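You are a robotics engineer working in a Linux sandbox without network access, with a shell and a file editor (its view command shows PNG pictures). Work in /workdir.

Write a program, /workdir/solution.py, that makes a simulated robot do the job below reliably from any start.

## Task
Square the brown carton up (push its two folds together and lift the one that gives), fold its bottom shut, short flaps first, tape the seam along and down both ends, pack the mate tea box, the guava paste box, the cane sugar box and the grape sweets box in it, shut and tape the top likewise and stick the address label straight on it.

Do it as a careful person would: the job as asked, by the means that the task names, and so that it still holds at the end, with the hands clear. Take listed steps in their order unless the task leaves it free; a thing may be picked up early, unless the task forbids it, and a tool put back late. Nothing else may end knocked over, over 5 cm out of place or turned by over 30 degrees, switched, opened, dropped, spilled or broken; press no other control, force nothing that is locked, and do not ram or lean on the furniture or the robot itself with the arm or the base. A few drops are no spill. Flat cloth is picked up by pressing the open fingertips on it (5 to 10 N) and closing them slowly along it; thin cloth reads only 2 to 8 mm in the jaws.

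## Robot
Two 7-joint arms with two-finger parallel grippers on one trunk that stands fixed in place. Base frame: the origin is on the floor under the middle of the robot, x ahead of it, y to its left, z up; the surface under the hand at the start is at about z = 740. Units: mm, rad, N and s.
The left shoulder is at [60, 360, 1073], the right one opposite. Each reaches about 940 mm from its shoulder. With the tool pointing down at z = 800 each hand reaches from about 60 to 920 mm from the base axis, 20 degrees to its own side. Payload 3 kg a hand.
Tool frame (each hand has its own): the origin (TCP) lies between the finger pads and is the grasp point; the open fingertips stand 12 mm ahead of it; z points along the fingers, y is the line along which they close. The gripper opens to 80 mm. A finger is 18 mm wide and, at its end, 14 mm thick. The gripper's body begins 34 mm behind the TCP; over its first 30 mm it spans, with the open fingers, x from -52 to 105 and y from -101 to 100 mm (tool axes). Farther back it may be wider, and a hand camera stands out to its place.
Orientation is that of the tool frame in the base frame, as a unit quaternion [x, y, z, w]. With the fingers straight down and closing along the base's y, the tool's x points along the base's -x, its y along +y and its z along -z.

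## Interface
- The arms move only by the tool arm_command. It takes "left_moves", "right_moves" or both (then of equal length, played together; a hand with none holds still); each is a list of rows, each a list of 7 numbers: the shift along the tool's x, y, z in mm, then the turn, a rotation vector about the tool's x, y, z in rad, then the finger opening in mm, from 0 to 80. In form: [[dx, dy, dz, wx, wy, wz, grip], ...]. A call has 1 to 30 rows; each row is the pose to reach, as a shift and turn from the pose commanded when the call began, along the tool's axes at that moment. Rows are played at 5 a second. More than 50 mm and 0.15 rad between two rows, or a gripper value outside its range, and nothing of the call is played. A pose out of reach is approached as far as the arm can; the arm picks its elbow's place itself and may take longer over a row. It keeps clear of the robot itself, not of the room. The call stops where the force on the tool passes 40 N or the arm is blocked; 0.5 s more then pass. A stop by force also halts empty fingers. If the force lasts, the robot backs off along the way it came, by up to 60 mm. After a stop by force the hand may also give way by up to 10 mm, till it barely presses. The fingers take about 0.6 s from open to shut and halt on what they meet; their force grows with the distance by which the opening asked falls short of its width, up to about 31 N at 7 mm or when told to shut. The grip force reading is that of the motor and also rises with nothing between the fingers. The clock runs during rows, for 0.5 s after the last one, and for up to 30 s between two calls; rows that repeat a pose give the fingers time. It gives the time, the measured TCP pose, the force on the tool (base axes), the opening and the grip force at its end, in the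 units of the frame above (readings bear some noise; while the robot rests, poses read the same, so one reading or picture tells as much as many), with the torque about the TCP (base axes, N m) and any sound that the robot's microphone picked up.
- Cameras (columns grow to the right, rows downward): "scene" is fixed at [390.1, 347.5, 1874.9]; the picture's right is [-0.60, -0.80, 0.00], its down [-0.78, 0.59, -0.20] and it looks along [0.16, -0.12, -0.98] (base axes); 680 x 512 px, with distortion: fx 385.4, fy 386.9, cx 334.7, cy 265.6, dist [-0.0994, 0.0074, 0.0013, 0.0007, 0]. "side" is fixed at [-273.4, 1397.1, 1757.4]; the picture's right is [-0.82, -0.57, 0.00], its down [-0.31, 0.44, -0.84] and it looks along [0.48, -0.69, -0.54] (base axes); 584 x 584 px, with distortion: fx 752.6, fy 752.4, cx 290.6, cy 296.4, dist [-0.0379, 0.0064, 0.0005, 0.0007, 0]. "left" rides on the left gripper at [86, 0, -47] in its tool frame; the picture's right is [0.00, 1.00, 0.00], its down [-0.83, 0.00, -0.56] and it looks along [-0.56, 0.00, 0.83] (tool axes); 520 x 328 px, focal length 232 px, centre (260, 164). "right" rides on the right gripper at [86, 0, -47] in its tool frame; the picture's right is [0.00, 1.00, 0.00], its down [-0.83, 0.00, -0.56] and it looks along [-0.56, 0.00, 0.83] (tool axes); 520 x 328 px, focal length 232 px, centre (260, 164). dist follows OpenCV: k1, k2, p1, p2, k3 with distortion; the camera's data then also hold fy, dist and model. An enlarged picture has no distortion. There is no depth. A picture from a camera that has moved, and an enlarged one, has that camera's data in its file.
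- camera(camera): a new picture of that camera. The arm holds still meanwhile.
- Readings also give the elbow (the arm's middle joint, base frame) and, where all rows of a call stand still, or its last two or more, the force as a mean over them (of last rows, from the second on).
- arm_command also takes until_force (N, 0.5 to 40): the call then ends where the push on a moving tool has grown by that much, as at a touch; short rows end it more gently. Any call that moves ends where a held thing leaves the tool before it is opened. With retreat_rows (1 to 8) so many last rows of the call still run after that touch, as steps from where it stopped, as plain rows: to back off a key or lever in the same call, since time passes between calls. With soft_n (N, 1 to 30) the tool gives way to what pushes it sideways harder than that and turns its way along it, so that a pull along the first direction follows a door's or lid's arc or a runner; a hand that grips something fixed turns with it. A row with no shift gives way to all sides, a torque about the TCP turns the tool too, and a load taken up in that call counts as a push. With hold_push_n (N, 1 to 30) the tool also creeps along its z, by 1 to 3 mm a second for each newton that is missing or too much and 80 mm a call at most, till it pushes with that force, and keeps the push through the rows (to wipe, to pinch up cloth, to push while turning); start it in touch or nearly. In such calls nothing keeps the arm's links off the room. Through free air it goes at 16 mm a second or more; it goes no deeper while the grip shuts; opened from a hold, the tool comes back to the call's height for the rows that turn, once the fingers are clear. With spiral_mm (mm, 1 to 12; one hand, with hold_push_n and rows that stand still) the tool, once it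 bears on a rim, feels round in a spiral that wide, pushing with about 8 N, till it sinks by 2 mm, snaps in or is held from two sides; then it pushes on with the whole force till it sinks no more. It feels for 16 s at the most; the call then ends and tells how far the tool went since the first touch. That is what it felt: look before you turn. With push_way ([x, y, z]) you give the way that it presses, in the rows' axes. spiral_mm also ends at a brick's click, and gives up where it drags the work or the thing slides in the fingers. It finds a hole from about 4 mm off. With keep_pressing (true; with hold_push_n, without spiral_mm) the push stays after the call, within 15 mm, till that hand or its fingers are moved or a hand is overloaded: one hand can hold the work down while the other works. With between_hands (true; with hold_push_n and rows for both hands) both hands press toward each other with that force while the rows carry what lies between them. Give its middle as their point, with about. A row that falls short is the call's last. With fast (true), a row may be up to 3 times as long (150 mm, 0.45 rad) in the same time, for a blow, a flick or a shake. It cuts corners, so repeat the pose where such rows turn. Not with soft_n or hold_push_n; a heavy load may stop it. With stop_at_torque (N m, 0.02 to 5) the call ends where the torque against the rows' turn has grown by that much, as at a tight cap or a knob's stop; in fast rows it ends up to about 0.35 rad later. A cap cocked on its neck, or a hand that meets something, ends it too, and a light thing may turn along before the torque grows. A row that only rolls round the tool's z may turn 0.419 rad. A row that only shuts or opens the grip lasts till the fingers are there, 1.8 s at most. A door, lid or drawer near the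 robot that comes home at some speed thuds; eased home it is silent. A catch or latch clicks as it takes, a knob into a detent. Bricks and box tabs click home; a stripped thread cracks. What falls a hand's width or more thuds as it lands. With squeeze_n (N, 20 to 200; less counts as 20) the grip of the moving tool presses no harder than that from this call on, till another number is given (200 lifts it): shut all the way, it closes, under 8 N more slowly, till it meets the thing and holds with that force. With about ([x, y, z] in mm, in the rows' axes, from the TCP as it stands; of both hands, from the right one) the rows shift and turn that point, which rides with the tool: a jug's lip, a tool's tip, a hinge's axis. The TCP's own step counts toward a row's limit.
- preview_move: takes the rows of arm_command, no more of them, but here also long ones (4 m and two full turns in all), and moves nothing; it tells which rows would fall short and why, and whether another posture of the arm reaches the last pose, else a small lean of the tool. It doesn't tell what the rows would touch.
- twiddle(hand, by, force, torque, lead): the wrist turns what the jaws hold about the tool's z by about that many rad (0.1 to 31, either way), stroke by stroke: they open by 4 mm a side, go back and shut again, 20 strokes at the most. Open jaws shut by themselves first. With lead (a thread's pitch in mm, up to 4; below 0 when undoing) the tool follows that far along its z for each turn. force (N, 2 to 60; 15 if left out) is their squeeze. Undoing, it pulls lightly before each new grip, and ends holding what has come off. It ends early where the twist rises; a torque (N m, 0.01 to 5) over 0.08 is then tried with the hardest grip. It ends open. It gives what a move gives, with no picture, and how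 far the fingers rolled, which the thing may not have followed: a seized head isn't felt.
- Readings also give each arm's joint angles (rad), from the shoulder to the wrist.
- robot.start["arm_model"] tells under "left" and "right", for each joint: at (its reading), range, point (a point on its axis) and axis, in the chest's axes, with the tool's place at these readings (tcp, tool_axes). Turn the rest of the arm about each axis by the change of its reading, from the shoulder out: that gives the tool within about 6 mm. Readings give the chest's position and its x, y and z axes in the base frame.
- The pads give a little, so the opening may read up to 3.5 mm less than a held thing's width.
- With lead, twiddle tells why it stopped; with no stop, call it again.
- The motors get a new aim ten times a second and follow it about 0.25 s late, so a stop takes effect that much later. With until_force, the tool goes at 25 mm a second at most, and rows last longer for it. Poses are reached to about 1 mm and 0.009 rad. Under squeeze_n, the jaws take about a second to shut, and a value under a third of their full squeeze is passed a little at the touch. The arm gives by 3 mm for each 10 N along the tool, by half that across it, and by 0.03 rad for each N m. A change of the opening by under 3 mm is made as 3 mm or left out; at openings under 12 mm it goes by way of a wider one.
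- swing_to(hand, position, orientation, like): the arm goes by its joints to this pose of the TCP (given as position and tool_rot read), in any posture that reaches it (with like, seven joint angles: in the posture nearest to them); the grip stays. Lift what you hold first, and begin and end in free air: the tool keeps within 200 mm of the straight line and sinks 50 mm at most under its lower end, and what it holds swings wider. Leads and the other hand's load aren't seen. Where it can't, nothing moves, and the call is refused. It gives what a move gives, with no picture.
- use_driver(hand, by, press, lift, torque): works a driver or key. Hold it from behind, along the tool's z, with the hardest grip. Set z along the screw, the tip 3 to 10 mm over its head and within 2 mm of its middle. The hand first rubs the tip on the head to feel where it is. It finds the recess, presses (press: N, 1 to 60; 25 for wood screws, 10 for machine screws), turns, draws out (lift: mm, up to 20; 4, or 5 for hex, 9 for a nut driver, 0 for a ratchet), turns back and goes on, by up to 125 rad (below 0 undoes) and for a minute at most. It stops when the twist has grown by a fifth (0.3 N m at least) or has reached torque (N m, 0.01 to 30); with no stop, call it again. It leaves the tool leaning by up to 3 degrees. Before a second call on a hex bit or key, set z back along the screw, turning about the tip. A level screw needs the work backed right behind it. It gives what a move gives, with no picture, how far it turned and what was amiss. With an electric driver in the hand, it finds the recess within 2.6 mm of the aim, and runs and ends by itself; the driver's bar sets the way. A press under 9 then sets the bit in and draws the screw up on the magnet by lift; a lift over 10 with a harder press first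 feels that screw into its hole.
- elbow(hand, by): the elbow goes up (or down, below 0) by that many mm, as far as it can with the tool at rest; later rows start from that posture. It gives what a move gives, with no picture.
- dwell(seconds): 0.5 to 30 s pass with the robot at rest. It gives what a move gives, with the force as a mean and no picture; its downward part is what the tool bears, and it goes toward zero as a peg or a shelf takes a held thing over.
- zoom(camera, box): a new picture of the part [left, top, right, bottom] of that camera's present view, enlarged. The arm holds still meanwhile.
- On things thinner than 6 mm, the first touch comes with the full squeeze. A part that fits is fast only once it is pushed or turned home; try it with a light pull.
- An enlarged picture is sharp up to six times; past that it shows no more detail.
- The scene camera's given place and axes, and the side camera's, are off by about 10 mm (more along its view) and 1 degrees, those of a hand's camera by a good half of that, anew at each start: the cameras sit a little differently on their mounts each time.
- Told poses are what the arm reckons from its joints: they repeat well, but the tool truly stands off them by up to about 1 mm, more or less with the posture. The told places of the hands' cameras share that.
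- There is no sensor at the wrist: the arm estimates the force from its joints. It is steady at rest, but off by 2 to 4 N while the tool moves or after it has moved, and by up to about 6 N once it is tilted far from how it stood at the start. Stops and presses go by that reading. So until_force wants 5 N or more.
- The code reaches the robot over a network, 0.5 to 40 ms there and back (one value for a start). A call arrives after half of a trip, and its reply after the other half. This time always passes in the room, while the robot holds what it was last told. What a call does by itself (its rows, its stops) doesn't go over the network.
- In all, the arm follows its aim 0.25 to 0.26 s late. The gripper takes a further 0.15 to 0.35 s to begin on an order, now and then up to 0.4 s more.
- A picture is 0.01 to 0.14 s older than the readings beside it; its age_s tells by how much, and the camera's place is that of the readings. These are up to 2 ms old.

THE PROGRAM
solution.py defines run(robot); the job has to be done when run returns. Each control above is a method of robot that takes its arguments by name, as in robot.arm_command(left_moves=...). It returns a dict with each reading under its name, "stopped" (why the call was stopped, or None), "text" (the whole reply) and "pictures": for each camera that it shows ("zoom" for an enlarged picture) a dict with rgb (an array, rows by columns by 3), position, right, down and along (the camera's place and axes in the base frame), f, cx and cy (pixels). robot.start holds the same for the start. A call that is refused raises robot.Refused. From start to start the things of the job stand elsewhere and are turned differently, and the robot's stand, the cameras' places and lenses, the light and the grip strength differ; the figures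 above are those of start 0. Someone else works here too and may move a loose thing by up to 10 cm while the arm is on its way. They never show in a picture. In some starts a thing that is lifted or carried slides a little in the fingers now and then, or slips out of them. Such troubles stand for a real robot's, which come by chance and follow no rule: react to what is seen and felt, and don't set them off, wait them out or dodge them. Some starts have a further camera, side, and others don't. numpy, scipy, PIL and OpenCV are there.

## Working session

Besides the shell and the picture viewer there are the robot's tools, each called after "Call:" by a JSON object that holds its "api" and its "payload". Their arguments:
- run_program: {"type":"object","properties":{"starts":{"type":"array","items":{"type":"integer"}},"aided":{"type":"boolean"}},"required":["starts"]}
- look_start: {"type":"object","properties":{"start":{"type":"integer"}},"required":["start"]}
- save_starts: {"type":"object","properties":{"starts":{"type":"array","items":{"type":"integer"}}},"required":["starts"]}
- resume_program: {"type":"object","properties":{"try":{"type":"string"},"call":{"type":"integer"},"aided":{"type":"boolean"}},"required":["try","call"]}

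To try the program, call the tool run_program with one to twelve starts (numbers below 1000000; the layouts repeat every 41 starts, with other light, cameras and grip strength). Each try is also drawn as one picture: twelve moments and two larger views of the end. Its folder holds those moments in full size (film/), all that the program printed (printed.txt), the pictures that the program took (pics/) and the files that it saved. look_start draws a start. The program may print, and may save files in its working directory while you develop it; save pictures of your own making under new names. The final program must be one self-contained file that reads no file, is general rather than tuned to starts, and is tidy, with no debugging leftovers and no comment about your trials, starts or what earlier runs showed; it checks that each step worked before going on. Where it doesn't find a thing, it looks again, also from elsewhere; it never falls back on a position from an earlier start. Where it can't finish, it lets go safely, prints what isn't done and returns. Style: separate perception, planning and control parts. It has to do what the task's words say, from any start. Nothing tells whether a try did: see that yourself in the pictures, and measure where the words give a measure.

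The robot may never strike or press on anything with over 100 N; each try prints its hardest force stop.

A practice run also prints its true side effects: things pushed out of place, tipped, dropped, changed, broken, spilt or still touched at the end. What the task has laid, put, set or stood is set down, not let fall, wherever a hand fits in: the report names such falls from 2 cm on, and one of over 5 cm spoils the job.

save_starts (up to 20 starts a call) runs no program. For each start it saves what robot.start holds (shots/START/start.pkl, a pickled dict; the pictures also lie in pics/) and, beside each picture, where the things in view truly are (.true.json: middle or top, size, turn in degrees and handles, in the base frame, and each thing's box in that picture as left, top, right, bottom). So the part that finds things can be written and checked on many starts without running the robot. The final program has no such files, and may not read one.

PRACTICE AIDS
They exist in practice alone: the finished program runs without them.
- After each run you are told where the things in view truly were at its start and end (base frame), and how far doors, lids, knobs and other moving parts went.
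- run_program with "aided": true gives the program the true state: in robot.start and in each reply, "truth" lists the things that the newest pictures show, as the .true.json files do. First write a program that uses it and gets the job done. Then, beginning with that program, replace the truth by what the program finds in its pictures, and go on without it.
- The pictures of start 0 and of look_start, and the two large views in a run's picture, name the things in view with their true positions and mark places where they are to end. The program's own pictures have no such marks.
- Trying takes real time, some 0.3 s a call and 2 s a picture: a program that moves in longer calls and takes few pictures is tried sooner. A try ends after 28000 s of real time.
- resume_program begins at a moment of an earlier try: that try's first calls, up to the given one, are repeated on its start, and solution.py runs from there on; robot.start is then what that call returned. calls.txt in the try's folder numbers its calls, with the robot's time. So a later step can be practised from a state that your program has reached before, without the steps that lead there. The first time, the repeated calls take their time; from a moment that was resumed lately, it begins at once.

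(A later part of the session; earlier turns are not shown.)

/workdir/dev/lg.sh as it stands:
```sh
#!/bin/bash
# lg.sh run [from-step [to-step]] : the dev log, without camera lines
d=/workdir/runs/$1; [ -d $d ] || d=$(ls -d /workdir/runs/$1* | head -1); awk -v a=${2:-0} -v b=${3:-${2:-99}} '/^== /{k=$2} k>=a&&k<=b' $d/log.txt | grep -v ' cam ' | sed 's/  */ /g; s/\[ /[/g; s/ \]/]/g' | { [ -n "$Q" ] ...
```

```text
truly, parts that move: brown carton back bottom flap turns from 90 (shut) to 0 (open) degrees: 0 at the start, -2.4 to 90.4 on the way, 90 at the end; brown carton right bottom flap turns from 90 (shut) to 0 (open) degrees: -0 at the start, -0 to 150.4 on the way, 89.7 at the end; brown carton left bottom flap turns from 90 (shut) to 0 (open) degrees: 0 at the start, 0 to 149.8 on the way, 89.7 at the end; brown carton left wall turns from 90 (shut) to 0 (open) degrees: 2 at the start, 2 to 135 on the way, 89 at the end; brown carton front bottom flap turns from 90 (shut) to 0 (open) degrees: 0 at the start, 0 to 90.4 on the way, 90 at the end; brown carton back wall turns from 90 (shut) to 0 (open) degrees: 178 at the start, 45 to 178 on the way, 91 at the end; brown carton right wall turns from 90 (shut) to 0 (open) degrees: 2 at the start, 2 to 135 on the way, 89 at the end; brown carton left top flap turns from 90 (shut) to 0 (open) degrees: 0 at the start, 0 to 152.4 on the way, 92.2 at the end
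packing the guava paste box: the held thing left the tool
packing the grape sweets box: the held thing left the tool
Done.

start 5: the program ran to its end; ended at 540 s after 402 calls; force stops 0; side effects: parcel guava was dropped, not set down; parcel mate was dropped, not set down; mate tea box was let fall 24 cm into its place; guava paste box was let fall 21 cm into its place; picture: runs/067_start5/film.png
truly, at the start (base frame, mm): brown carton middle [675.0, 55.0, 742.0], turned -90.0 degrees; mate tea box middle [595.0, 250.0, 759.0], turned 3.0 degrees; brown carton inside top [620.0, 55.0, 818.0], turned -90.0 degrees; guava paste box middle [595.0, 350.0, 757.0], turned -4.0 degrees; cane sugar box middle [718.0, 318.0, 755.0], turned -161.0 degrees; grape sweets box middle [764.0, 437.0, 756.0], turned -107.0 degrees; address label middle [665.0, -470.0, 815.0], turned -90.0 degrees; brown carton back bottom flap middle [576.0, -95.0, 751.0], turned to 0.0 degrees (shut 90.0, open 0.0); brown carton right bottom flap middle [580.0, -130.0, 744.0], turned to -0.0 degrees (shut 90.0, open 0.0); brown carton back wall middle [675.0, -95.0, 751.0], turned to 178.0 degrees (shut 90.0, open 0.0); brown carton right wall middle [675.0, -131.0, 744.0], turned to 2.0 degrees (shut 90.0, open 0.0); brown carton front bottom flap middle [576.0, 55.0, 742.0], turned to 0.0 degrees (shut 90.0, open 0.0); brown carton left bottom flap middle [580.0, 90.0, 748.0], turned to 0.0 degrees (shut 90.0, open 0.0); table football ball middle [657.0, 454.0, 763.0], turned -176.0 degrees; small wooden dish middle [660.0, 460.0, 754.0], turned -90.0 degrees; brown carton left wall middle [675.0, 90.0, 748.0], turned to 2.0 degrees (shut 90.0, open 0.0)
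truly, at the end (base frame, mm): brown carton middle [714.0, -1.0, 802.0], turned -89.0 degrees; mate tea box middle [663.0, -9.0, 766.0], turned -120.0 degrees; brown carton inside top [638.0, -3.0, 748.0], turned -89.0 degrees; guava paste box middle [618.0, 44.0, 786.0], turned -173.0 degrees; cane sugar box middle [718.0, 318.0, 755.0], turned -161.0 degrees; grape sweets box middle [764.0, 437.0, 756.0], turned -107.0 degrees; address label middle [665.0, -470.0, 815.0], turned -90.0 degrees; brown carton left top flap middle [635.0, 109.0, 897.0], turned to -1.5 degrees (shut 90.0, open 0.0); brown carton right top flap middle [640.0, -116.0, 897.0], turned to -0.0 degrees (shut 90.0, open 0.0); brown carton back top flap middle [530.0, -7.0, 886.0], turned to -53.6 degrees (shut 90.0, open 0.0); brown carton front top flap middle [745.0, -1.0, 886.0], turned to -52.9 degrees (shut 90.0, open 0.0); brown carton right wall middle [640.0, -116.0, 802.0], turned to 88.9 degrees (shut 90.0, open 0.0); brown carton left wall middle [635.0, 108.0, 802.0], turned to 88.9 degrees (shut 90.0, open 0.0)
truly, parts that move: brown carton back bottom flap turns from 90 (shut) to 0 (open) degrees: 0 at the start, -2.4 to 90.3 on the way, 90.2 at the end; brown carton right bottom flap turns from 90 (shut) to 0 (open) degrees: -0 at the start, -0 to 154.9 on the way, 89.9 at the end; brown carton back wall turns from 90 (shut) to 0 (open) degrees: 178 at the start, 45 to 178 on the way, 91.1 at the end; brown carton right wall turns from 90 (shut) to 0 (open) degrees: 2 at the start, 2 to 135 on the way, 88.9 at the end; brown carton front bottom flap turns from 90 (shut) to 0 (open) degrees: 0 at the start, 0 to 90.4 on the way, 90.2 at the end; brown carton left bottom flap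 turns from 90 (shut) to 0 (open) degrees: 0 at the start, 0 to 148.1 on the way, 89.9 at the end; brown carton left wall turns from 90 (shut) to 0 (open) degrees: 2 at the start, 2 to 135 on the way, 88.9 at the end; brown carton right top flap turns from 90 (shut) to 0 (open) degrees: -0 at the start, -0 to -0 on the way, -0 at the end
packing the mate tea box: the held thing left the tool
packing the guava paste box: the held thing left the tool
packing the guava paste box: the work is out of the left arm's reach
packing the guava paste box: the work is out of the left arm's reach
packing the guava paste box: the work is out of the left arm's reach
packing the guava paste box: the work is out of the left arm's reach
packing the guava paste box: the work is out of the left arm's reach
packing the guava paste box: the work is out of the left arm's reach
packing the guava paste box: the work is out of the left arm's reach
Not done: packing the guava paste box, packing the cane sugar box, packing the grape sweets box, shutting the top

start 8: the program ran to its end; ended at 483 s after 324 calls; force stops 2, the hardest at 42 N; side effects: parcel mate was dropped, not set down; mate tea box was let fall 21 cm into its place; picture: runs/067_start8/film.png
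truly, at the start (base frame, mm): brown carton middle [712.0, 32.0, 742.0], turned -121.0 degrees; mate tea box middle [703.0, 255.0, 759.0], turned 170.0 degrees; brown carton inside top [665.0, 60.0, 818.0], turned -121.0 degrees; guava paste box middle [570.0, 312.0, 757.0], turned 174.0 degrees; cane sugar box middle [865.0, 261.0, 755.0], turned 145.0 degrees; grape sweets box middle [896.0, 387.0, 756.0], turned -46.0 degrees; address label middle [632.0, -485.0, 815.0], turned -84.0 degrees; brown carton right bottom flap middle [536.0, -79.0, 744.0], turned to -0.0 degrees (shut 90.0, open 0.0); brown carton back wall middle [636.0, -97.0, 751.0], turned to 178.0 degrees (shut 90.0, open 0.0); brown carton back bottom flap middle [551.0, -46.0, 751.0], turned to 0.0 degrees (shut 90.0, open 0.0); brown carton back top flap middle [720.0, -148.0, 751.0], turned to 0.0 degrees (shut 90.0, open 0.0); red tape gun middle [692.0, -325.0, 769.0], turned -1.0 degrees; table football ball middle [688.0, 374.0, 763.0], turned -167.0 degrees; small wooden dish middle [691.0, 380.0, 754.0], turned -81.0 degrees; brown carton front bottom flap middle [627.0, 82.0, 742.0], turned to 0.0 degrees (shut 90.0, open 0.0); brown carton left wall middle [730.0, 62.0, 748.0], turned to 2.0 degrees (shut 90.0, open 0.0)
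truly, at the end (base frame, mm): brown carton middle [665.0, 21.0, 802.0], turned -89.0 degrees; mate tea box middle [606.0, 95.0, 766.0], turned 172.0 degrees; brown carton inside top [588.0, 19.0, 748.0], turned -89.0 degrees; guava paste box middle [571.0, 255.0, 757.0], turned 175.0 degrees; cane sugar box middle [865.0, 261.0, 755.0], turned 145.0 degrees; grape sweets box middle [896.0, 387.0, 756.0], turned -46.0 degrees; address label middle [632.0, -485.0, 815.0], turned -84.0 degrees; brown carton left top flap middle [586.0, 132.0, 897.0], turned to 0.0 degrees (shut 90.0, open 0.0); brown carton left wall middle [586.0, 132.0, 802.0], turned to 90.6 degrees (shut 90.0, open 0.0); table football ball middle [688.0, 374.0, 763.0], turned -167.0 degrees; small wooden dish middle [691.0, 380.0, 754.0], turned -81.0 degrees; brown carton back top flap middle [480.0, 19.0, 885.0], turned to -54.9 degrees (shut 90.0, open 0.0); brown carton front top flap middle [696.0, 21.0, 885.0], turned to -54.3 degrees (shut 90.0, open 0.0); brown carton left bottom flap middle [586.0, 94.0, 746.0], turned to 90.0 degrees (shut 90.0, open 0.0); brown carton back wall middle [511.0, 19.0, 802.0], turned to 89.4 degrees (shut 90.0, open 0.0); brown carton back bottom flap middle [550.0, 20.0, 742.0], turned to 90.3 degrees (shut 90.0, open 0.0)
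truly, parts that move: brown carton right bottom flap turns from 90 (shut) to 0 (open) degrees: -0 at the start, -0 to 157.4 on the way, 92.4 at the end; brown carton back wall turns from 90 (shut) to 0 (open) degrees: 178 at the start, 45 to 178 on the way, 89.4 at the end; brown carton back bottom flap turns from 90 (shut) to 0 (open) degrees: 0 at the start, -2.3 to 90.5 on the way, 90.3 at the end; brown carton back top flap turns from 90 (shut) to 0 (open) degrees: 0 at the start, -93.9 to 1.1 on the way, -54.9 at the end; brown carton front bottom flap turns from 90 (shut) to 0 (open) degrees: 0 at the start, -1.2 to 90.6 on the way, 90.2 at the end; brown carton left wall turns from 90 (shut) to 0 (open) degrees: 2 at the start, 2 to 135 on the way, 90.6 at the end; brown carton right wall turns from 90 (shut) to 0 (open) degrees: 2 at the start, 2 to 135 on the way, 90.6 at the end; brown carton right top flap turns from 90 (shut) to 0 (open) degrees: -0 at the start, -0 to -0 on the way, 0 at the end
packing the mate tea box: the held thing left the tool
packing the guava paste box: the guava paste box seems to have been moved
packing the guava paste box: the left hand fell short of its aim
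packing the guava paste box: the left hand fell short of its aim
packing the guava paste box: the left hand fell short of its aim
packing the guava paste box: the left hand fell short of its aim
packing the guava paste box: the left hand fell short of its aim
packing the guava paste box: the left hand fell short of its aim
packing the guava paste box: the left hand fell short of its aim
Not done: packing the guava paste box, packing the cane sugar box, packing the grape sweets box, shutting the top

start 9: the program ran to its end; ended at 902 s after 607 calls; force stops 1, the hardest at 40 N; side effects: parcel mate was dropped, not set down; parcel guava was dropped, not set down; mate tea box was let fall 21 cm into its place; guava paste box was let fall 22 cm into its place; picture: runs/067_start9/film.png
truly, at the start (base frame, mm): brown carton middle [575.0, 105.0, 742.0], turned -90.0 degrees; mate tea box middle [468.0, 261.0, 759.0], turned -172.0 degrees; brown carton inside top [520.0, 105.0, 818.0], turned -90.0 degrees; guava paste box middle [450.0, 471.0, 757.0], turned -98.0 degrees; cane sugar box middle [708.0, 291.0, 755.0], turned -167.0 degrees; grape sweets box middle [644.0, 445.0, 756.0], turned -87.0 degrees; address label middle [565.0, -420.0, 815.0], turned -90.0 degrees; brown carton back bottom flap middle [476.0, -45.0, 751.0], turned to 0.0 degrees (shut 90.0, open 0.0); brown carton right bottom flap middle [480.0, -80.0, 744.0], turned to -0.0 degrees (shut 90.0, open 0.0); table football ball middle [557.0, 504.0, 763.0], turned -176.0 degrees; brown carton back wall middle [575.0, -45.0, 751.0], turned to 178.0 degrees (shut 90.0, open 0.0); small wooden dish middle [560.0, 510.0, 754.0], turned -90.0 degrees;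 brown carton front bottom flap middle [476.0, 105.0, 742.0], turned to 0.0 degrees (shut 90.0, open 0.0); brown carton left bottom flap middle [480.0, 140.0, 748.0], turned to 0.0 degrees (shut 90.0, open 0.0); brown carton left wall middle [575.0, 140.0, 748.0], turned to 2.0 degrees (shut 90.0, open 0.0); brown carton back top flap middle [674.0, -45.0, 751.0], turned to 0.0 degrees (shut 90.0, open 0.0)
truly, at the end (base frame, mm): brown carton middle [652.0, -8.0, 802.0], turned -88.0 degrees; mate tea box middle [561.0, -19.0, 762.0], turned 1.0 degrees; brown carton inside top [575.0, -11.0, 748.0], turned -88.0 degrees; guava paste box middle [591.0, 36.0, 764.0], turned 0.0 degrees; cane sugar box middle [564.0, -6.0, 796.0], turned 2.0 degrees; grape sweets box middle [564.0, -13.0, 827.0], turned -178.0 degrees; address label middle [565.0, -420.0, 815.0], turned -90.0 degrees; table football ball middle [557.0, 504.0, 763.0], turned -176.0 degrees; small wooden dish middle [560.0, 510.0, 754.0], turned -90.0 degrees; label feeder middle [591.0, -420.0, 777.0], turned -90.0 degrees
truly, parts that move: brown carton back bottom flap turns from 90 (shut) to 0 (open) degrees: 0 at the start, -2.4 to 90.3 on the way, 90 at the end; brown carton right bottom flap turns from 90 (shut) to 0 (open) degrees: -0 at the start, -0 to 148.9 on the way, 89.7 at the end; brown carton back wall turns from 90 (shut) to 0 (open) degrees: 178 at the start, 45 to 178 on the way, 90.3 at the end; brown carton front bottom flap turns from 90 (shut) to 0 (open) degrees: 0 at the start, -0.8 to 90.4 on the way, 90 at the end; brown carton left bottom flap turns from 90 (shut) to 0 (open) degrees: 0 at the start, 0 to 150.9 on the way, 89.7 at the end; brown carton left wall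 turns from 90 (shut) to 0 (open) degrees: 2 at the start, 2 to 135 on the way, 89.7 at the end; brown carton back top flap turns from 90 (shut) to 0 (open) degrees: 0 at the start, -93 to 85 on the way, 44.4 at the end; brown carton left top flap turns from 90 (shut) to 0 (open) degrees: 0 at the start, -1.4 to 152.4 on the way, 92.2 at the end
packing the mate tea box: the held thing left the tool
packing the guava paste box: the held thing left the tool
packing the cane sugar box: stopped in row 4 (left hand): the held thing left the tool; the commanded pose is now the measured one
packing the grape sweets box: the held thing left the tool
packing the grape sweets box: stopped in row 4 (left hand): the held thing left the tool; the commanded pose is now the measured one
Done.

start 11: the program ran to its end; ended at 120 s after 169 calls; force stops 0; side effects: none; picture: runs/067_start11/film.png
truly, at the start (base frame, mm): brown carton middle [575.0, 123.0, 742.0], turned -64.0 degrees; mate tea box middle [499.0, 345.0, 759.0], turned -5.0 degrees; brown carton inside top [526.0, 99.0, 818.0], turned -64.0 degrees; guava paste box middle [463.0, 457.0, 757.0], turned 66.0 degrees; cane sugar box middle [643.0, 339.0, 755.0], turned 86.0 degrees; grape sweets box middle [656.0, 474.0, 756.0], turned -11.0 degrees; address label middle [541.0, -403.0, 815.0], turned -128.0 degrees; brown carton back bottom flap middle [551.0, -55.0, 751.0], turned to 0.0 degrees (shut 90.0, open 0.0); brown carton back wall middle [640.0, -12.0, 751.0], turned to 178.0 degrees (shut 90.0, open 0.0); brown carton front bottom flap middle [486.0, 80.0, 742.0], turned to 0.0 degrees (shut 90.0, open 0.0); brown carton left bottom flap middle [475.0, 113.0, 748.0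], turned to 0.0 degrees (shut 90.0, open 0.0); brown carton back top flap middle [729.0, 31.0, 751.0], turned to 0.0 degrees (shut 90.0, open 0.0); brown carton left wall middle [560.0, 155.0, 748.0], turned to 2.0 degrees (shut 90.0, open 0.0); red tape gun middle [674.0, -223.0, 769.0], turned -4.0 degrees; brown carton front top flap middle [664.0, 166.0, 742.0], turned to 0.0 degrees (shut 90.0, open 0.0); table football ball middle [611.0, 579.0, 763.0], turned 173.0 degrees
truly, at the end (base frame, mm): brown carton middle [575.0, 123.0, 742.0], turned -64.0 degrees; mate tea box middle [499.0, 345.0, 759.0], turned -5.0 degrees; brown carton inside top [526.0, 99.0, 818.0], turned -64.0 degrees; guava paste box middle [463.0, 457.0, 757.0], turned 66.0 degrees; cane sugar box middle [643.0, 339.0, 755.0], turned 86.0 degrees; grape sweets box middle [656.0, 474.0, 756.0], turned -11.0 degrees; address label middle [541.0, -403.0, 815.0], turned -128.0 degrees; label feeder middle [562.0, -419.0, 777.0], turned -128.0 degrees
truly, parts that move: brown carton back bottom flap turns from 90 (shut) to 0 (open) degrees: 0 at the start, 0 to 0 on the way, 0 at the end; brown carton back wall turns from 90 (shut) to 0 (open) degrees: 178 at the start, 178 to 178 on the way, 178 at the end; brown carton front bottom flap turns from 90 (shut) to 0 (open) degrees: 0 at the start, 0 to 0 on the way, 0 at the end; brown carton left bottom flap turns from 90 (shut) to 0 (open) degrees: 0 at the start, 0 to 0 on the way, 0 at the end; brown carton back top flap turns from 90 (shut) to 0 (open) degrees: 0 at the start, 0 to 0 on the way, 0 at the end; brown carton left wall turns from 90 (shut) to 0 (open) degrees: 2 at the start, 2 to 2 on the way, 2 at the end; brown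 carton front top flap turns from 90 (shut) to 0 (open) degrees: 0 at the start, 0 to 0 on the way, 0 at the end; brown carton left top flap turns from 90 (shut) to 0 (open) degrees: 0 at the start, 0 to 0 on the way, 0 at the end
finding the things: the work is out of the left arm's reach
finding the things: the carton is not to be seen
finding the things: the carton is not to be seen
finding the things: the carton is not to be seen
finding the things: the carton is not to be seen
finding the things: the carton is not to be seen
finding the things: the carton is not to be seen
finding the things: the work is out of the left arm's reach
Not done: finding the things, squaring the carton, standing the carton on its top, shutting the bottom, taping the bottom, putting the tape gun back, laying the carton down, standing the carton on its bottom, opening the top, packing the mate tea box, packing the guava paste box, packing the cane sugar box, packing the grape sweets box, shutting the top

start 12: the program ran to its end; ended at 895 s after 624 calls; force stops 3, the hardest at 40 N; side effects: parcel mate was dropped, not set down; parcel sweets was dropped, not set down; mate tea box was let fall 21 cm into its place; grape sweets box was let fall 21 cm into its place; picture: runs/067_start12/film.png
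truly, at the start (base frame, mm): brown carton middle [606.0, 114.0, 742.0], turned -90.0 degrees; mate tea box middle [629.0, 448.0, 759.0], turned 88.0 degrees; brown carton inside top [552.0, 114.0, 818.0], turned -90.0 degrees; guava paste box middle [499.0, 338.0, 757.0], turned 66.0 degrees; cane sugar box middle [654.0, 320.0, 755.0], turned -97.0 degrees; grape sweets box middle [770.0, 392.0, 756.0], turned 54.0 degrees; address label middle [523.0, -398.0, 815.0], turned -109.0 degrees; red tape gun middle [667.0, -220.0, 769.0], turned -8.0 degrees; brown carton back wall middle [607.0, -36.0, 751.0], turned to 178.0 degrees (shut 90.0, open 0.0); brown carton back top flap middle [706.0, -36.0, 751.0], turned to 0.0 degrees (shut 90.0, open 0.0); brown carton back bottom flap middle [508.0, -36.0, 751.0], turned to 0.0 degrees (shut 90.0, open 0.0); table football ball middle [479.0, 519.0, 763.0], turned 179.0 degrees; small wooden dish middle [483.0, 524.0, 754.0], turned -95.0 degrees; brown carton front top flap middle [705.0, 114.0, 742.0], turned to 0.0 degrees (shut 90.0, open 0.0); brown carton left bottom flap middle [511.0, 149.0, 748.0], turned to 0.0 degrees (shut 90.0, open 0.0); label feeder middle [547.0, -407.0, 777.0], turned -109.0 degrees
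truly, at the end (base frame, mm): brown carton middle [656.0, -24.0, 802.0], turned -106.0 degrees; mate tea box middle [576.0, -4.0, 762.0], turned 163.0 degrees; brown carton inside top [582.0, -3.0, 748.0], turned -106.0 degrees; guava paste box middle [573.0, 7.0, 798.0], turned -16.0 degrees; cane sugar box middle [571.0, -1.0, 830.0], turned 165.0 degrees; grape sweets box middle [580.0, 77.0, 772.0], turned 160.0 degrees; address label middle [523.0, -398.0, 815.0], turned -109.0 degrees; table football ball middle [479.0, 519.0, 763.0], turned 179.0 degrees; small wooden dish middle [483.0, 524.0, 754.0], turned -95.0 degrees; label feeder middle [547.0, -407.0, 777.0], turned -109.0 degrees
truly, parts that move: brown carton back wall turns from 90 (shut) to 0 (open) degrees: 178 at the start, 45 to 178 on the way, 88.9 at the end; brown carton back top flap turns from 90 (shut) to 0 (open) degrees: 0 at the start, -92.5 to 83.6 on the way, 43.2 at the end; brown carton back bottom flap turns from 90 (shut) to 0 (open) degrees: 0 at the start, -2.4 to 90.4 on the way, 90 at the end; brown carton front top flap turns from 90 (shut) to 0 (open) degrees: 0 at the start, -92 to 86.9 on the way, 46.8 at the end; brown carton left bottom flap turns from 90 (shut) to 0 (open) degrees: 0 at the start, 0 to 152.5 on the way, 89.7 at the end; brown carton left wall turns from 90 (shut) to 0 (open) degrees: 2 at the start, 2 to 135 on the way, 91.1 at the end; brown carton left top flap turns from 90 (shut) to 0 (open) degrees: 0 at the start, -11.2 to 144.4 on the way, 87.5 at the end; brown carton front bottom flap turns from 90 (shut) to 0 (open) degrees: 0 at the start, -1.4 to 90.4 on the way, 90 at the end
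packing the mate tea box: stopped in row 4 (left hand): the held thing left the tool; the commanded pose is now the measured one
packing the mate tea box: the held thing left the tool
packing the guava paste box: the held thing left the tool
packing the cane sugar box: the held thing left the tool
packing the cane sugar box: the cane sugar box seems to have been moved
packing the cane sugar box: stopped in row 5 (left hand): the force on the tool passed its limit at 40 N (the readings are from after the stop); the commanded pose is now the measured one
packing the grape sweets box: the held thing left the tool
Done.

start 14: the program ran to its end; ended at 639 s after 406 calls; force stops 0; side effects: none; picture: runs/067_start14/film.png
truly, at the start (base frame, mm): brown carton middle [675.0, 155.0, 742.0], turned -90.0 degrees; mate tea box middle [597.0, 326.0, 759.0], turned -20.0 degrees; brown carton inside top [620.0, 155.0, 818.0], turned -90.0 degrees; guava paste box middle [595.0, 450.0, 757.0], turned -4.0 degrees; cane sugar box middle [730.0, 350.0, 755.0], turned -2.0 degrees; grape sweets box middle [772.0, 460.0, 756.0], turned 99.0 degrees; address label middle [665.0, -370.0, 815.0], turned -90.0 degrees; brown carton left bottom flap middle [580.0, 190.0, 748.0], turned to 0.0 degrees (shut 90.0, open 0.0); brown carton back bottom flap middle [576.0, 5.0, 751.0], turned to 0.0 degrees (shut 90.0, open 0.0); brown carton back wall middle [675.0, 5.0, 751.0], turned to 178.0 degrees (shut 90.0, open 0.0); red tape gun middle [714.0, -218.0, 769.0], turned 5.0 degrees; brown carton front bottom flap middle [576.0, 155.0, 742.0], turned to 0.0 degrees (shut 90.0, open 0.0); brown carton left wall middle [675.0, 190.0, 748.0], turned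 to 2.0 degrees (shut 90.0, open 0.0); table football ball middle [657.0, 554.0, 763.0], turned -176.0 degrees; brown carton back top flap middle [774.0, 5.0, 751.0], turned to 0.0 degrees (shut 90.0, open 0.0); small wooden dish middle [660.0, 560.0, 754.0], turned -90.0 degrees
truly, at the end (base frame, mm): brown carton middle [667.0, 27.0, 802.0], turned -89.0 degrees; mate tea box middle [579.0, -51.0, 766.0], turned 175.0 degrees; brown carton inside top [590.0, 25.0, 748.0], turned -89.0 degrees; guava paste box middle [578.0, 35.0, 762.0], turned -178.0 degrees; cane sugar box middle [577.0, 24.0, 794.0], turned -179.0 degrees; grape sweets box middle [578.0, 23.0, 825.0], turned 2.0 degrees; address label middle [665.0, -370.0, 815.0], turned -90.0 degrees; table football ball middle [657.0, 554.0, 763.0], turned -176.0 degrees; small wooden dish middle [660.0, 560.0, 754.0], turned -90.0 degrees
truly, parts that move: brown carton left bottom flap turns from 90 (shut) to 0 (open) degrees: 0 at the start, 0 to 151.9 on the way, 89.8 at the end; brown carton back bottom flap turns from 90 (shut) to 0 (open) degrees: 0 at the start, -2.4 to 90.4 on the way, 90.2 at the end; brown carton back wall turns from 90 (shut) to 0 (open) degrees: 178 at the start, 45 to 178 on the way, 89.9 at the end; brown carton front bottom flap turns from 90 (shut) to 0 (open) degrees: 0 at the start, -0.7 to 90.5 on the way, 90.2 at the end; brown carton left wall turns from 90 (shut) to 0 (open) degrees: 2 at the start, 2 to 135 on the way, 90.1 at the end; brown carton back top flap turns from 90 (shut) to 0 (open) degrees: 0 at the start, -92.4 to 84.8 on the way, 44.6 at the end; brown carton left top flap turns from 90 (shut) to 0 (open) degrees: 0 at the start, 0 to 152 on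 the way, 91.9 at the end; brown carton front top flap turns from 90 (shut) to 0 (open) degrees: 0 at the start, -91.3 to 87 on the way, 47.2 at the end
Done.

start 16: the program ran to its end; ended at 675 s after 523 calls; force stops 0; side effects: parcel mate was dropped, not set down; parcel guava was dropped, not set down; mate tea box was let fall 33 cm into its place; guava paste box was let fall 23 cm into its place; picture: runs/067_start16/film.png
truly, at the start (base frame, mm): brown carton middle [648.0, 44.0, 742.0], turned -86.0 degrees; mate tea box middle [509.0, 296.0, 759.0], turned 91.0 degrees; brown carton inside top [593.0, 40.0, 818.0], turned -86.0 degrees; guava paste box middle [609.0, 353.0, 757.0], turned -148.0 degrees; cane sugar box middle [662.0, 242.0, 755.0], turned -34.0 degrees; grape sweets box middle [801.0, 319.0, 756.0], turned 175.0 degrees; address label middle [563.0, -521.0, 815.0], turned -64.0 degrees; brown carton back bottom flap middle [560.0, -113.0, 751.0], turned to 0.0 degrees (shut 90.0, open 0.0); brown carton right bottom flap middle [566.0, -147.0, 744.0], turned to -0.0 degrees (shut 90.0, open 0.0); brown carton back wall middle [659.0, -106.0, 751.0], turned to 178.0 degrees (shut 90.0, open 0.0); brown carton right wall middle [661.0, -141.0, 744.0], turned to 2.0 degrees (shut 90.0, open 0.0); table football ball middle [568.0, 467.0, 763.0], turned -142.0 degrees; small wooden dish middle [567.0, 473.0, 754.0], turned -56.0 degrees; red tape gun middle [702.0, -305.0, 769.0], turned 18.0 degrees; brown carton front bottom flap middle [549.0, 37.0, 742.0], turned to 0.0 degrees (shut 90.0, open 0.0); brown carton back top flap middle [757.0, -99.0, 751.0], turned to 0.0 degrees (shut 90.0, open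 0.0)
truly, at the end (base frame, mm): brown carton middle [655.0, 61.0, 802.0], turned -115.0 degrees; mate tea box middle [581.0, 105.0, 763.0], turned -25.0 degrees; brown carton inside top [586.0, 94.0, 748.0], turned -115.0 degrees; guava paste box middle [549.0, 52.0, 764.0], turned -27.0 degrees; cane sugar box middle [663.0, 242.0, 755.0], turned -34.0 degrees; grape sweets box middle [801.0, 319.0, 756.0], turned 175.0 degrees; address label middle [563.0, -521.0, 815.0], turned -64.0 degrees; brown carton right top flap middle [538.0, -8.0, 897.0], turned to -1.2 degrees (shut 90.0, open 0.0); brown carton left top flap middle [633.0, 195.0, 897.0], turned to 1.0 degrees (shut 90.0, open 0.0); brown carton back top flap middle [488.0, 139.0, 886.0], turned to -53.0 degrees (shut 90.0, open 0.0); brown carton front top flap middle [683.0, 49.0, 886.0], turned to -52.4 degrees (shut 90.0, open 0.0)
truly, parts that move: brown carton back bottom flap turns from 90 (shut) to 0 (open) degrees: 0 at the start, -2.4 to 90.4 on the way, 90 at the end; brown carton right bottom flap turns from 90 (shut) to 0 (open) degrees: -0 at the start, -0 to 151.8 on the way, 89.7 at the end; brown carton back wall turns from 90 (shut) to 0 (open) degrees: 178 at the start, 45 to 178 on the way, 90.2 at the end; brown carton right wall turns from 90 (shut) to 0 (open) degrees: 2 at the start, 2 to 135 on the way, 89.8 at the end; brown carton front bottom flap turns from 90 (shut) to 0 (open) degrees: 0 at the start, 0 to 90.5 on the way, 90 at the end; brown carton back top flap turns from 90 (shut) to 0 (open) degrees: 0 at the start, -92.6 to 1.8 on the way, -53 at the end; brown carton left wall turns from 90 (shut) to 0 (open) degrees: 2 at the start, 2 to 135 on the way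, 89.8 at the end; brown carton left bottom flap turns from 90 (shut) to 0 (open) degrees: 0 at the start, 0 to 150.2 on the way, 89.7 at the end
taping the bottom: stopped in row 8 (right hand): the held thing left the tool; the commanded pose is now the measured one
packing the mate tea box: the held thing left the tool
packing the guava paste box: the held thing left the tool
packing the guava paste box: the carton is not to be seen
packing the guava paste box: the carton is not to be seen
packing the guava paste box: the carton is not to be seen
packing the guava paste box: the carton is not to be seen
packing the guava paste box: the carton is not to be seen
packing the guava paste box: the carton is not to be seen
packing the guava paste box: the carton is not to be seen
Not done: packing the guava paste box, packing the cane sugar box, packing the grape sweets box, shutting the top
```

```bash
cd /workdir && Q=1 W=220 dev/lg.sh 067_start11/ 0 0 | head -40; ls runs/067_start11/ | head -20; ls runs/067_start11/pics | head -30; W=200 dev/lg.sh 067_start15/ 0 0 | grep -E "locate|SETB"; cat /tmp/fk_all.txt | sed 's/\[tap...:r j5 0.0\]//g' | cut -c1-250; cat dev/ld.py dev/mont.py
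```

```text
== 0 finding the things (after call 0)
#1 1s rise/call2 L[526 373 1130] F[-0.7 -0.4 0.3] w80 R[566 -28 1130] F[-1.3 1.2 1.4] w80 | C[575 123 742] y-64 t0 w2 
#2 3s survey/call2 L[540 340 1130] F[-0.2 0.1 0.9] w80 R[540 -339 1130] F[-2.2 1.5 0.9] w80 | C[575 123 742] y-64 t0 w2 
#5 6s survey/call2 L[600 400 1130] F[-1. 0.4 -0.1] w80 R[600 -400 1130] F[-2.8 -0.7 3.] w80 | C[575 123 742] y-64 t0 w2 
#8 9s survey/call2 L[640 300 1130] F[0.4 1.1 -0.2] w80 R[640 -300 1130] F[-1.5 -0.4 1.6] w80 | C[575 123 742] y-64 t0 w2 
#11 12s survey/call2 L[600 320 1130] F[-0.4 -0.2 0.3] w80 R[600 -320 1130] F[-0.8 -0.8 1.7] w80 | C[575 123 742] y-64 t0 w2 
#14 13s survey/call2 L[580 201 1130] F[-0.2 0.1 1.2] w80 R[580 -200 1130] F[-0.6 -0.5 2.] w80 | C[575 123 742] y-64 t0 w2 
 carton [599.5 27.1 4.9] skew -88.0 [0 0 0 0] sup 0.06/373 moved [-0.5 27.1 4.9] err[18.1 -21.2 -0.2] -21.1 | C[575 123 742] y-64 t0 w2 
 carton [608.7 55.5 26.] skew -88.0 [0 0 0 0] sup 0.56/3536 moved [0.7 -0.5 2.] err[0.9 -0.1 -0.2] -0.0 | C[575 123 742] y-64 t0 w2 
 carton [608.7 55.5 26.] skew -88.0 [0 0 0 0] sup 0.56/3531 moved [0. -0.1 -0.] err[0.9 -0.1 -0.2] -0.0 | C[575 123 742] y-64 t0 w2 
 locate other [499.4 345.7 -4.6] score 0.42 sup 0.89/747 mate tea box err[0.4 0.7] 0.4
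 locate other [735.6 -205. 122.8] score 0.52 sup 0.23/235 red tape gun err[155.6 29.] 36.8
#18 preview right hand would fall short: row 1 (row 1: the arm would meet the other arm; short by 22.0 mm and 0.0 rad; no clear posture reaches the last pose from here; it does with the tool turned by [0.0, -0.262, 0.017
#19 21s travel/call2 L[620 440 1130] F[-0.4 -0.6 0.7] w80 R[620 60 1130] F[-1. -0.3 2.4] w80 | C[575 123 742] y-64 t0 w2 
 locate other [571.6 -234.2 -2.2] score 0.78 sup 0.40/43 red tape gun err[-8.4 -0.2] 1.8
#24 22s travel/call2 L[680 350 1160] F[-0.8 -0.1 0.2] w80 R[680 -30 1160] F[-1. -0.4 1.7] w80 | C[575 123 742] y-64 t0 w2 
 locate other [569.8 -235.1 -6.] score 0.80 sup 0.48/110 red tape gun err[-10.2 -1.1] -2.0
 locate other [642.8 339.2 86.7] score 0.77 sup 0.91/678 cane sugar box err[-0.2 0.2] 0.7
 locate other [655.7 474.7 169.7] score 0.39 sup 0.95/691 grape sweets box err[-0.3 0.7] 0.7
 locate red [582.8 -233.9 354.9] score 0.55 sup 0.35/350 red tape gun err[2.8 0.1] -1.1
#27 preview left hand would fall short: row 1, 2, 3 (row 1: the arm would meet the other arm; short by 170.0 mm and 0.0 rad; no clear posture reaches the last pose from here)
#29 26s travel/call2 L[620 -60 1130] F[-0.4 0.6 0.8] w80 R[620 -440 1130] F[-1.8 0.8 1.] w80 | C[575 123 742] y-64 t0 w2 
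 locate red [580.7 -233.2 356.3] score 0.53 sup 0.50/114 red tape gun err[0.7 0.8] 0.3
 SETBACK the work is out of the left arm's reach
#32 28s stand_back/call2 L[620 -60 1170] F[-1.5 -0.1 0.8] w80 | C[575 123 742] y-64 t0 w2 
#33 30s stand_back/call2 R[619 -440 1170] F[0.1 -0.6 0.6] w80 | C[575 123 742] y-64 t0 w2 
#35 preview right hand would fall short: row 1, 2, 3 (row 1: the arm would meet the other arm; short by 119.0 mm and 0.0 rad; no clear posture reaches the last pose from here; it does with the tool turned by [0.262, 0.0,
#36 32s travel/call2 L[588 245 1130] F[-0.1 -0.5 0.7] w80 R[589 -134 1130] F[-0.8 0.7 1.6] w80 | C[575 123 742] y-64 t0 w2 
 carton [607.6 55.7 26.4] skew -88.0 [0 0 0 0] sup 0.42/883 moved [-1.1 0.3 0.4] err[-0.7 -0.1 -0.2] 0.4 | C[575 123 742] y-64 t0 w2 
 carton [607.5 55.7 26.4] skew -88.0 [0 0 0 0] sup 0.43/879 moved [-0.5 3.7 0.5] err[-0.8 -0.1 -0.2] 0.4 | C[575 123 742] y-64 t0 w2 
#41 34s travel/call2 L[648 156 1160] F[-0.1 -0.1 0.2] w80 R[648 -225 1160] F[-1.6 0.7 1.7] w80 | C[575 123 742] y-64 t0 w2 
 carton [608. 56. 26.1] skew -88.0 [0 0 0 0] sup 0.48/1822 moved [-0.8 0.5 0.2] err[-0.1 0.2 -0.2] 0.1 | C[575 123 742] y-64 t0 w2 
 carton [608.2 55.8 26.] skew -88.0 [0 0 0 0] sup 0.48/1831 moved [0.2 3.8 0.1] err[0.3 0.2 -0.2] 0.0 | C[575 123 742] y-64 t0 w2 
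#46 36s travel/call2 L[528 336 1190] F[0.3 -1.8 0.7] w80 R[528 -44 1190] F[-2.3 0. 1.2] w80 | C[575 123 742] y-64 t0 w2 
 carton [608.1 55.7 26.1] skew -88.0 [0 0 0 0] sup 0.44/2455 moved [-0.6 0.2 0.1] err[0.2 0. -0.2] 0.1 | C[575 123 742] y-64 t0 w2 
 carton [608.1 55.7 26.1] skew -88.0 [0 0 0 0] sup 0.44/2442 moved [0.1 -0.3 0.1] err[0.1 0. -0.2] 0.1 | C[575 123 742] y-64 t0 w2 
#49 38s stand_back/call2 L[528 335 1230] F[0.1 0.5 0.8] w80 | C[575 123 742] y-64 t0 w2 
#50 40s stand_back/call2 R[528 -44 1230] F[-0.7 -0.4 -0.9] w80 | C[575 123 742] y-64 t0 w2 
#53 41s travel/call2 L[589 246 1130] F[-0.7 -1.1 0.9] w80 R[588 -135 1130] F[-0.6 0.2 1.] w80 | C[575 123 742] y-64 t0 w2 
 carton [608.6 55.3 26.1] skew -88.0 [0 0 0 0] sup 0.48/958 moved [-0.1 -0.1 0.2] err[0.6 -0.4 -0.2] 0.1 | C[575 123 742] y-64 t0 w2 
calls.txt
film
film.png
fits.pkl
log.txt
pics
printed.txt
solution.py
states.pkl
v016_carton.jpg
v021_other.jpg
v026_other.jpg
v031_red.jpg
v038_carton.jpg
v043_carton.jpg
v048_carton.jpg
v055_carton.jpg
v060_carton.jpg
v065_carton.jpg
v072_carton.jpg
000_left.json
000_left.png
000_right.json
000_right.png
000_scene.json
000_scene.png
000_side.json
000_side.png
003_left.json
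003_left.png
004_right.json
004_right.png
007_left.json
007_left.png
008_right.json
008_right.png
010_left.json
010_left.png
011_right.json
011_right.png
014_left.json
014_left.png
015_right.json
015_right.png
017_left.json
017_left.png
018_right.json
018_right.png
023_left.json
023_left.png
 locate other [453.4 259.2 6.2] score 0.55 sup 0.66/615 mate tea box err[0.4 0.2] 0.2
 locate other [658.1 -311.3 97.8] score 0.58 sup 0.15/121 red tape gun err[136.1 31.7] 2.8
 locate other [543.8 -321.8 5.6] score 0.76 sup 0.02/0 red tape gun err[21.8 21.2] 0.6
 locate other [539.6 -343. 175.] score 0.69 sup 0.22/33 red tape gun err[17.6 -0.] -10.0
 locate other [674. -315.4 106.1] score 0.68 sup 0.18/38 red tape gun err[152. 27.6] 11.1
 SETBACK the guava paste box is not to be seen
 locate other [453.4 259.2 6.2] score 0.56 sup 0.68/666 mate tea box err[0.4 0.2] 0.2
 locate other [458.5 420.1 -0.5] score 0.58 sup 0.74/562 guava paste box err[0.5 0.1] 0.5
 locate other [689.6 222.4 154.5] score 0.71 sup 0.91/940 cane sugar box err[0.6 0.4] -0.5
 locate other [649.7 392.1 112.3] score 0.54 sup 0.90/660 grape sweets box err[0.7 0.1] 0.3
 locate red [522.3 -344.1 4.9] score 0.76 sup 0.96/905 red tape gun err[0.3 -1.1] -0.1
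 locate white [564.7 -470.7 -0.3] score 0.95 sup 0.96/1656 address label err[-0.3 -0.7] -0.3
0 spot [575.  30.] t752 sw7 cpu20   [taptop:r gap 1.7] [stilab:swing with load 0.0]
1 spot [590.  30.] t745 sw7 cpu20  [tapbot:r UNREACH 0.0]  [stilab:swing with load 0.0]
2 spot [575.  15.] t754 sw6 cpu22   [stilab:swing with load 0.0]
3 spot [590.  30.] t760 sw7 cpu22  [tapbot:r UNREACH 0.0]  [stilab:swing with load 0.0]
4 spot [575.  30.] t759 sw7 cpu22  [laydow:r gap -1.8] 
5 spot [590.   0.] t776 sw4 cpu23  
6 spot [575.  15.] t763 sw6 cpu25  [pacmattea:l gap 1.0] [paccansug:l stretch 0.5] 
7 spot [575. -75.] t784 sw8 cpu23  [shutop:l stretch 0.6]  [stilab:swing with load 0.0]
8 spot [590.  15.] t770 sw4 cpu24   [taptop:r gap 1.9]
9 spot [575.  15.] t768 sw6 cpu23   [stilab:swing with load 0.0]
10 spot [575.   0.] t756 sw5 cpu23  
11 spot [575.  15.] t766 sw9 cpu23 [squ:l gap 1.0]  [pacmattea:mutual@swing_to r3-c -26.0]  [taptop:r gap -3.6] [stilab:swing with load 0.0]
12 spot [575.  15.] t757 sw5 cpu24   [stilab:swing with load 0.0]
13 spot [575.   0.] t769 sw9 cpu24 [squ:l gap 1.0]  
14 spot [575.  30.] t764 sw10 cpu55  [pacguapas:l j7 0.0]  [stilab:swing with load 0.0]
15 spot [575. -15.] t760 sw6 cpu50  
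16 spot [575.  15.] t776 sw7 cpu30  
17 spot [575.  30.] t749 sw6 cpu33 [squ:l gap 1.0]   [stilab:swing with load 0.0]
18 spot [575. -60.] t786 sw8 cpu23  
19 spot [575. -15.] t775 sw7 cpu23  [pacguapas:l UNREACH 0.0] 
20 spot [575.  30.] t776 sw7 cpu25  
21 spot [575. -15.] t765 sw5 cpu22   [taptop:r gap -9.8]
22 spot [575. -30.] t760 sw6 cpu25   [stilab:swing with load 0.0]
23 spot [575.  15.] t776 sw6 cpu26   [stilab:swing with load 0.0]
24 spot [575.  30.] t773 sw7 cpu26  [pacguapas:mutual@swing_to r3-c -26.0]  [taptop:r gap 1.7] [stilab:swing with load 0.0]
25 spot [575.  15.] t762 sw7 cpu23  [pacguapas:l j6 0.0] 
26 spot [635.  15.] t722 sw7 cpu20 [tapbot:r stretch 0.5] [tapbot:r UNREACH 0.0] [tapbot:swing with load 0.0]  [tapbot:SETBACK the work is out of the right arm's reach 0.0] [taptop:r stretch 0.5] [taptop:r UNREACH 0.0] [taptop:swing with load 0.0]  [
27 spot [545.  60.] t778 sw10 cpu26   [stilab:r j5 0.0] [stilab:swing with load 0.0]
28 spot [575. -45.] t761 sw4 cpu24  
29 spot [575.  15.] t771 sw9 cpu22   [taptop:r gap -0.8] [stilab:swing with load 0.0]
30 spot [575.  30.] t755 sw8 cpu22   [taptop:r gap 1.7] [stilab:swing with load 0.0]
31 spot [635.  15.] t753 sw4 cpu21  [tapbot:r UNREACH 0.0] [taptop:r stretch 0.5] [taptop:r UNREACH 0.0]
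32 spot [575.  15.] t758 sw7 cpu24  
33 spot [575.  30.] t764 sw9 cpu25  [pacmattea:mutual@swing_to r3-c -26.0]  [taptop:r gap 1.7] [stilab:swing with load 0.0]
34 spot [590.   0.] t764 sw8 cpu24  
35 spot [575.   0.] t774 sw7 cpu26   [stilab:swing with load 0.0]
36 spot [575.  60.] t760 sw5 cpu24  [tapbot:r UNREACH 0.0] [taptop:r gap -2.5] [stilab:r j4 0.0]
37 spot [575.  15.] t768 sw5 cpu25   [stilab:swing with load 0.0]
38 spot [575.  45.] t773 sw6 cpu32  [tapbot:r UNREACH 0.0]  [taptop:r gap -0.5] [stilab:swing with load 0.0]
39 spot [605. -30.] t762 sw5 cpu25   [stilab:swing with load 0.0]
40 spot [635.  15.] t761 sw5 cpu24 [squ:l gap 1.0]  [tapbot:r UNREACH 0.0] [taptop:r stretch 0.5] [taptop:r UNREACH 0.0] [stilab:swing with load 0.0]
import glob,pickle,sys,time
sys.path.insert(0,'/workdir/dev')
exec(''.join(open(f).read() for f in sorted(glob.glob('/workdir/src/*.py'))))
from viz import hcat,vcat,save
np.set_printoptions(precision=1,suppress=True,linewidth=200)
import sys
from PIL import Image, ImageDraw
def mont(files,out,cols=2,rot=0,scale=1.0):
    ims=[Image.open(f).convert('RGB') for f in files]
    if rot: ims=[i.rotate(rot,expand=True) for i in ims]
    if scale!=1: ims=[i.resize((int(i.width*scale),int(i.height*scale)),Image.LANCZOS) for i in ims]
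    w=max(i.width for i in ims);h=max(i.height for i in ims)
    rows=(len(ims)+cols-1)//cols
    M=Image.new('RGB',(w*cols,h*rows))
    for k,i in enumerate(ims):
        ImageDraw.Draw(i).text((3,3),files[k].split('/')[-1],fill=(255,255,0))
        M.paste(i,((k%cols)*w,(k//cols)*h))
    M.save(out)
if __name__=='__main__':
    mont(sys.argv[4:],'/workdir/dev/m.png',int(sys.argv[1]),int(sys.argv[2]),float(sys.argv[3]))
```

```bash
cd /workdir; ls; wc -l src/*.py; cat dev/mk.sh; ls runs | tail -30
```

```text
__pycache__
dev
pics
runs
shots
solution.py
src
start0
    26 src/00_head.py
   107 src/10_geometry.py
   161 src/20_shapes.py
   253 src/30_perception.py
   181 src/32_finders.py
   162 src/40_planning.py
   403 src/42_moves.py
   152 src/50_control.py
   104 src/52_mover.py
   654 src/60_job.py
  2203 total
#!/bin/bash
# mk.sh -> final solution.py from src/ ; mk.sh ov.py -> with dev overlays. R=run K=step resumes; L=last step; M=max setbacks
cd /workdir; cat src/*.py > solution.py; for f in "$@"; do cat dev/$f >> solution.py; done
[ -n "$F" ] && echo "FIRST=$F" >> solution.py; [ -n "$L" ] && echo "LAST=$L" >> solution.py; [ -n "$M" ] && echo "MAX_SETBACKS=$M" >> solution.py
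if [ -n "$R" ]; then python3 - "$(ls runs/${R}*/states.pkl | head -1)" <<'P'
import sys,pickle,base64,zlib,os
S=pickle.load(open(sys.argv[1],'rb')); k=int(os.environ['K'])
open('solution.py','a').write('RESUME=%r\n'%base64.b64encode(S[k]).decode())
print('resume',sys.argv[1].split('/')[1],'call',pickle.loads(zlib.decompress(S[k]))['n'])
P
fi
python3 -m py_compile solution.py && echo built $(wc -l < solution.py)
062_start2
062_start26
062_start6
062_start7
063_start10
063_start13
063_start2
063_start26
063_start27
063_start36
063_start6
063_start7
064_start6
065_start6
066_start15
066_start2
066_start20
066_start3
066_start6
066_start7
067_start11
067_start12
067_start14
067_start15
067_start16
067_start2
067_start4
067_start5
067_start8
067_start9
```

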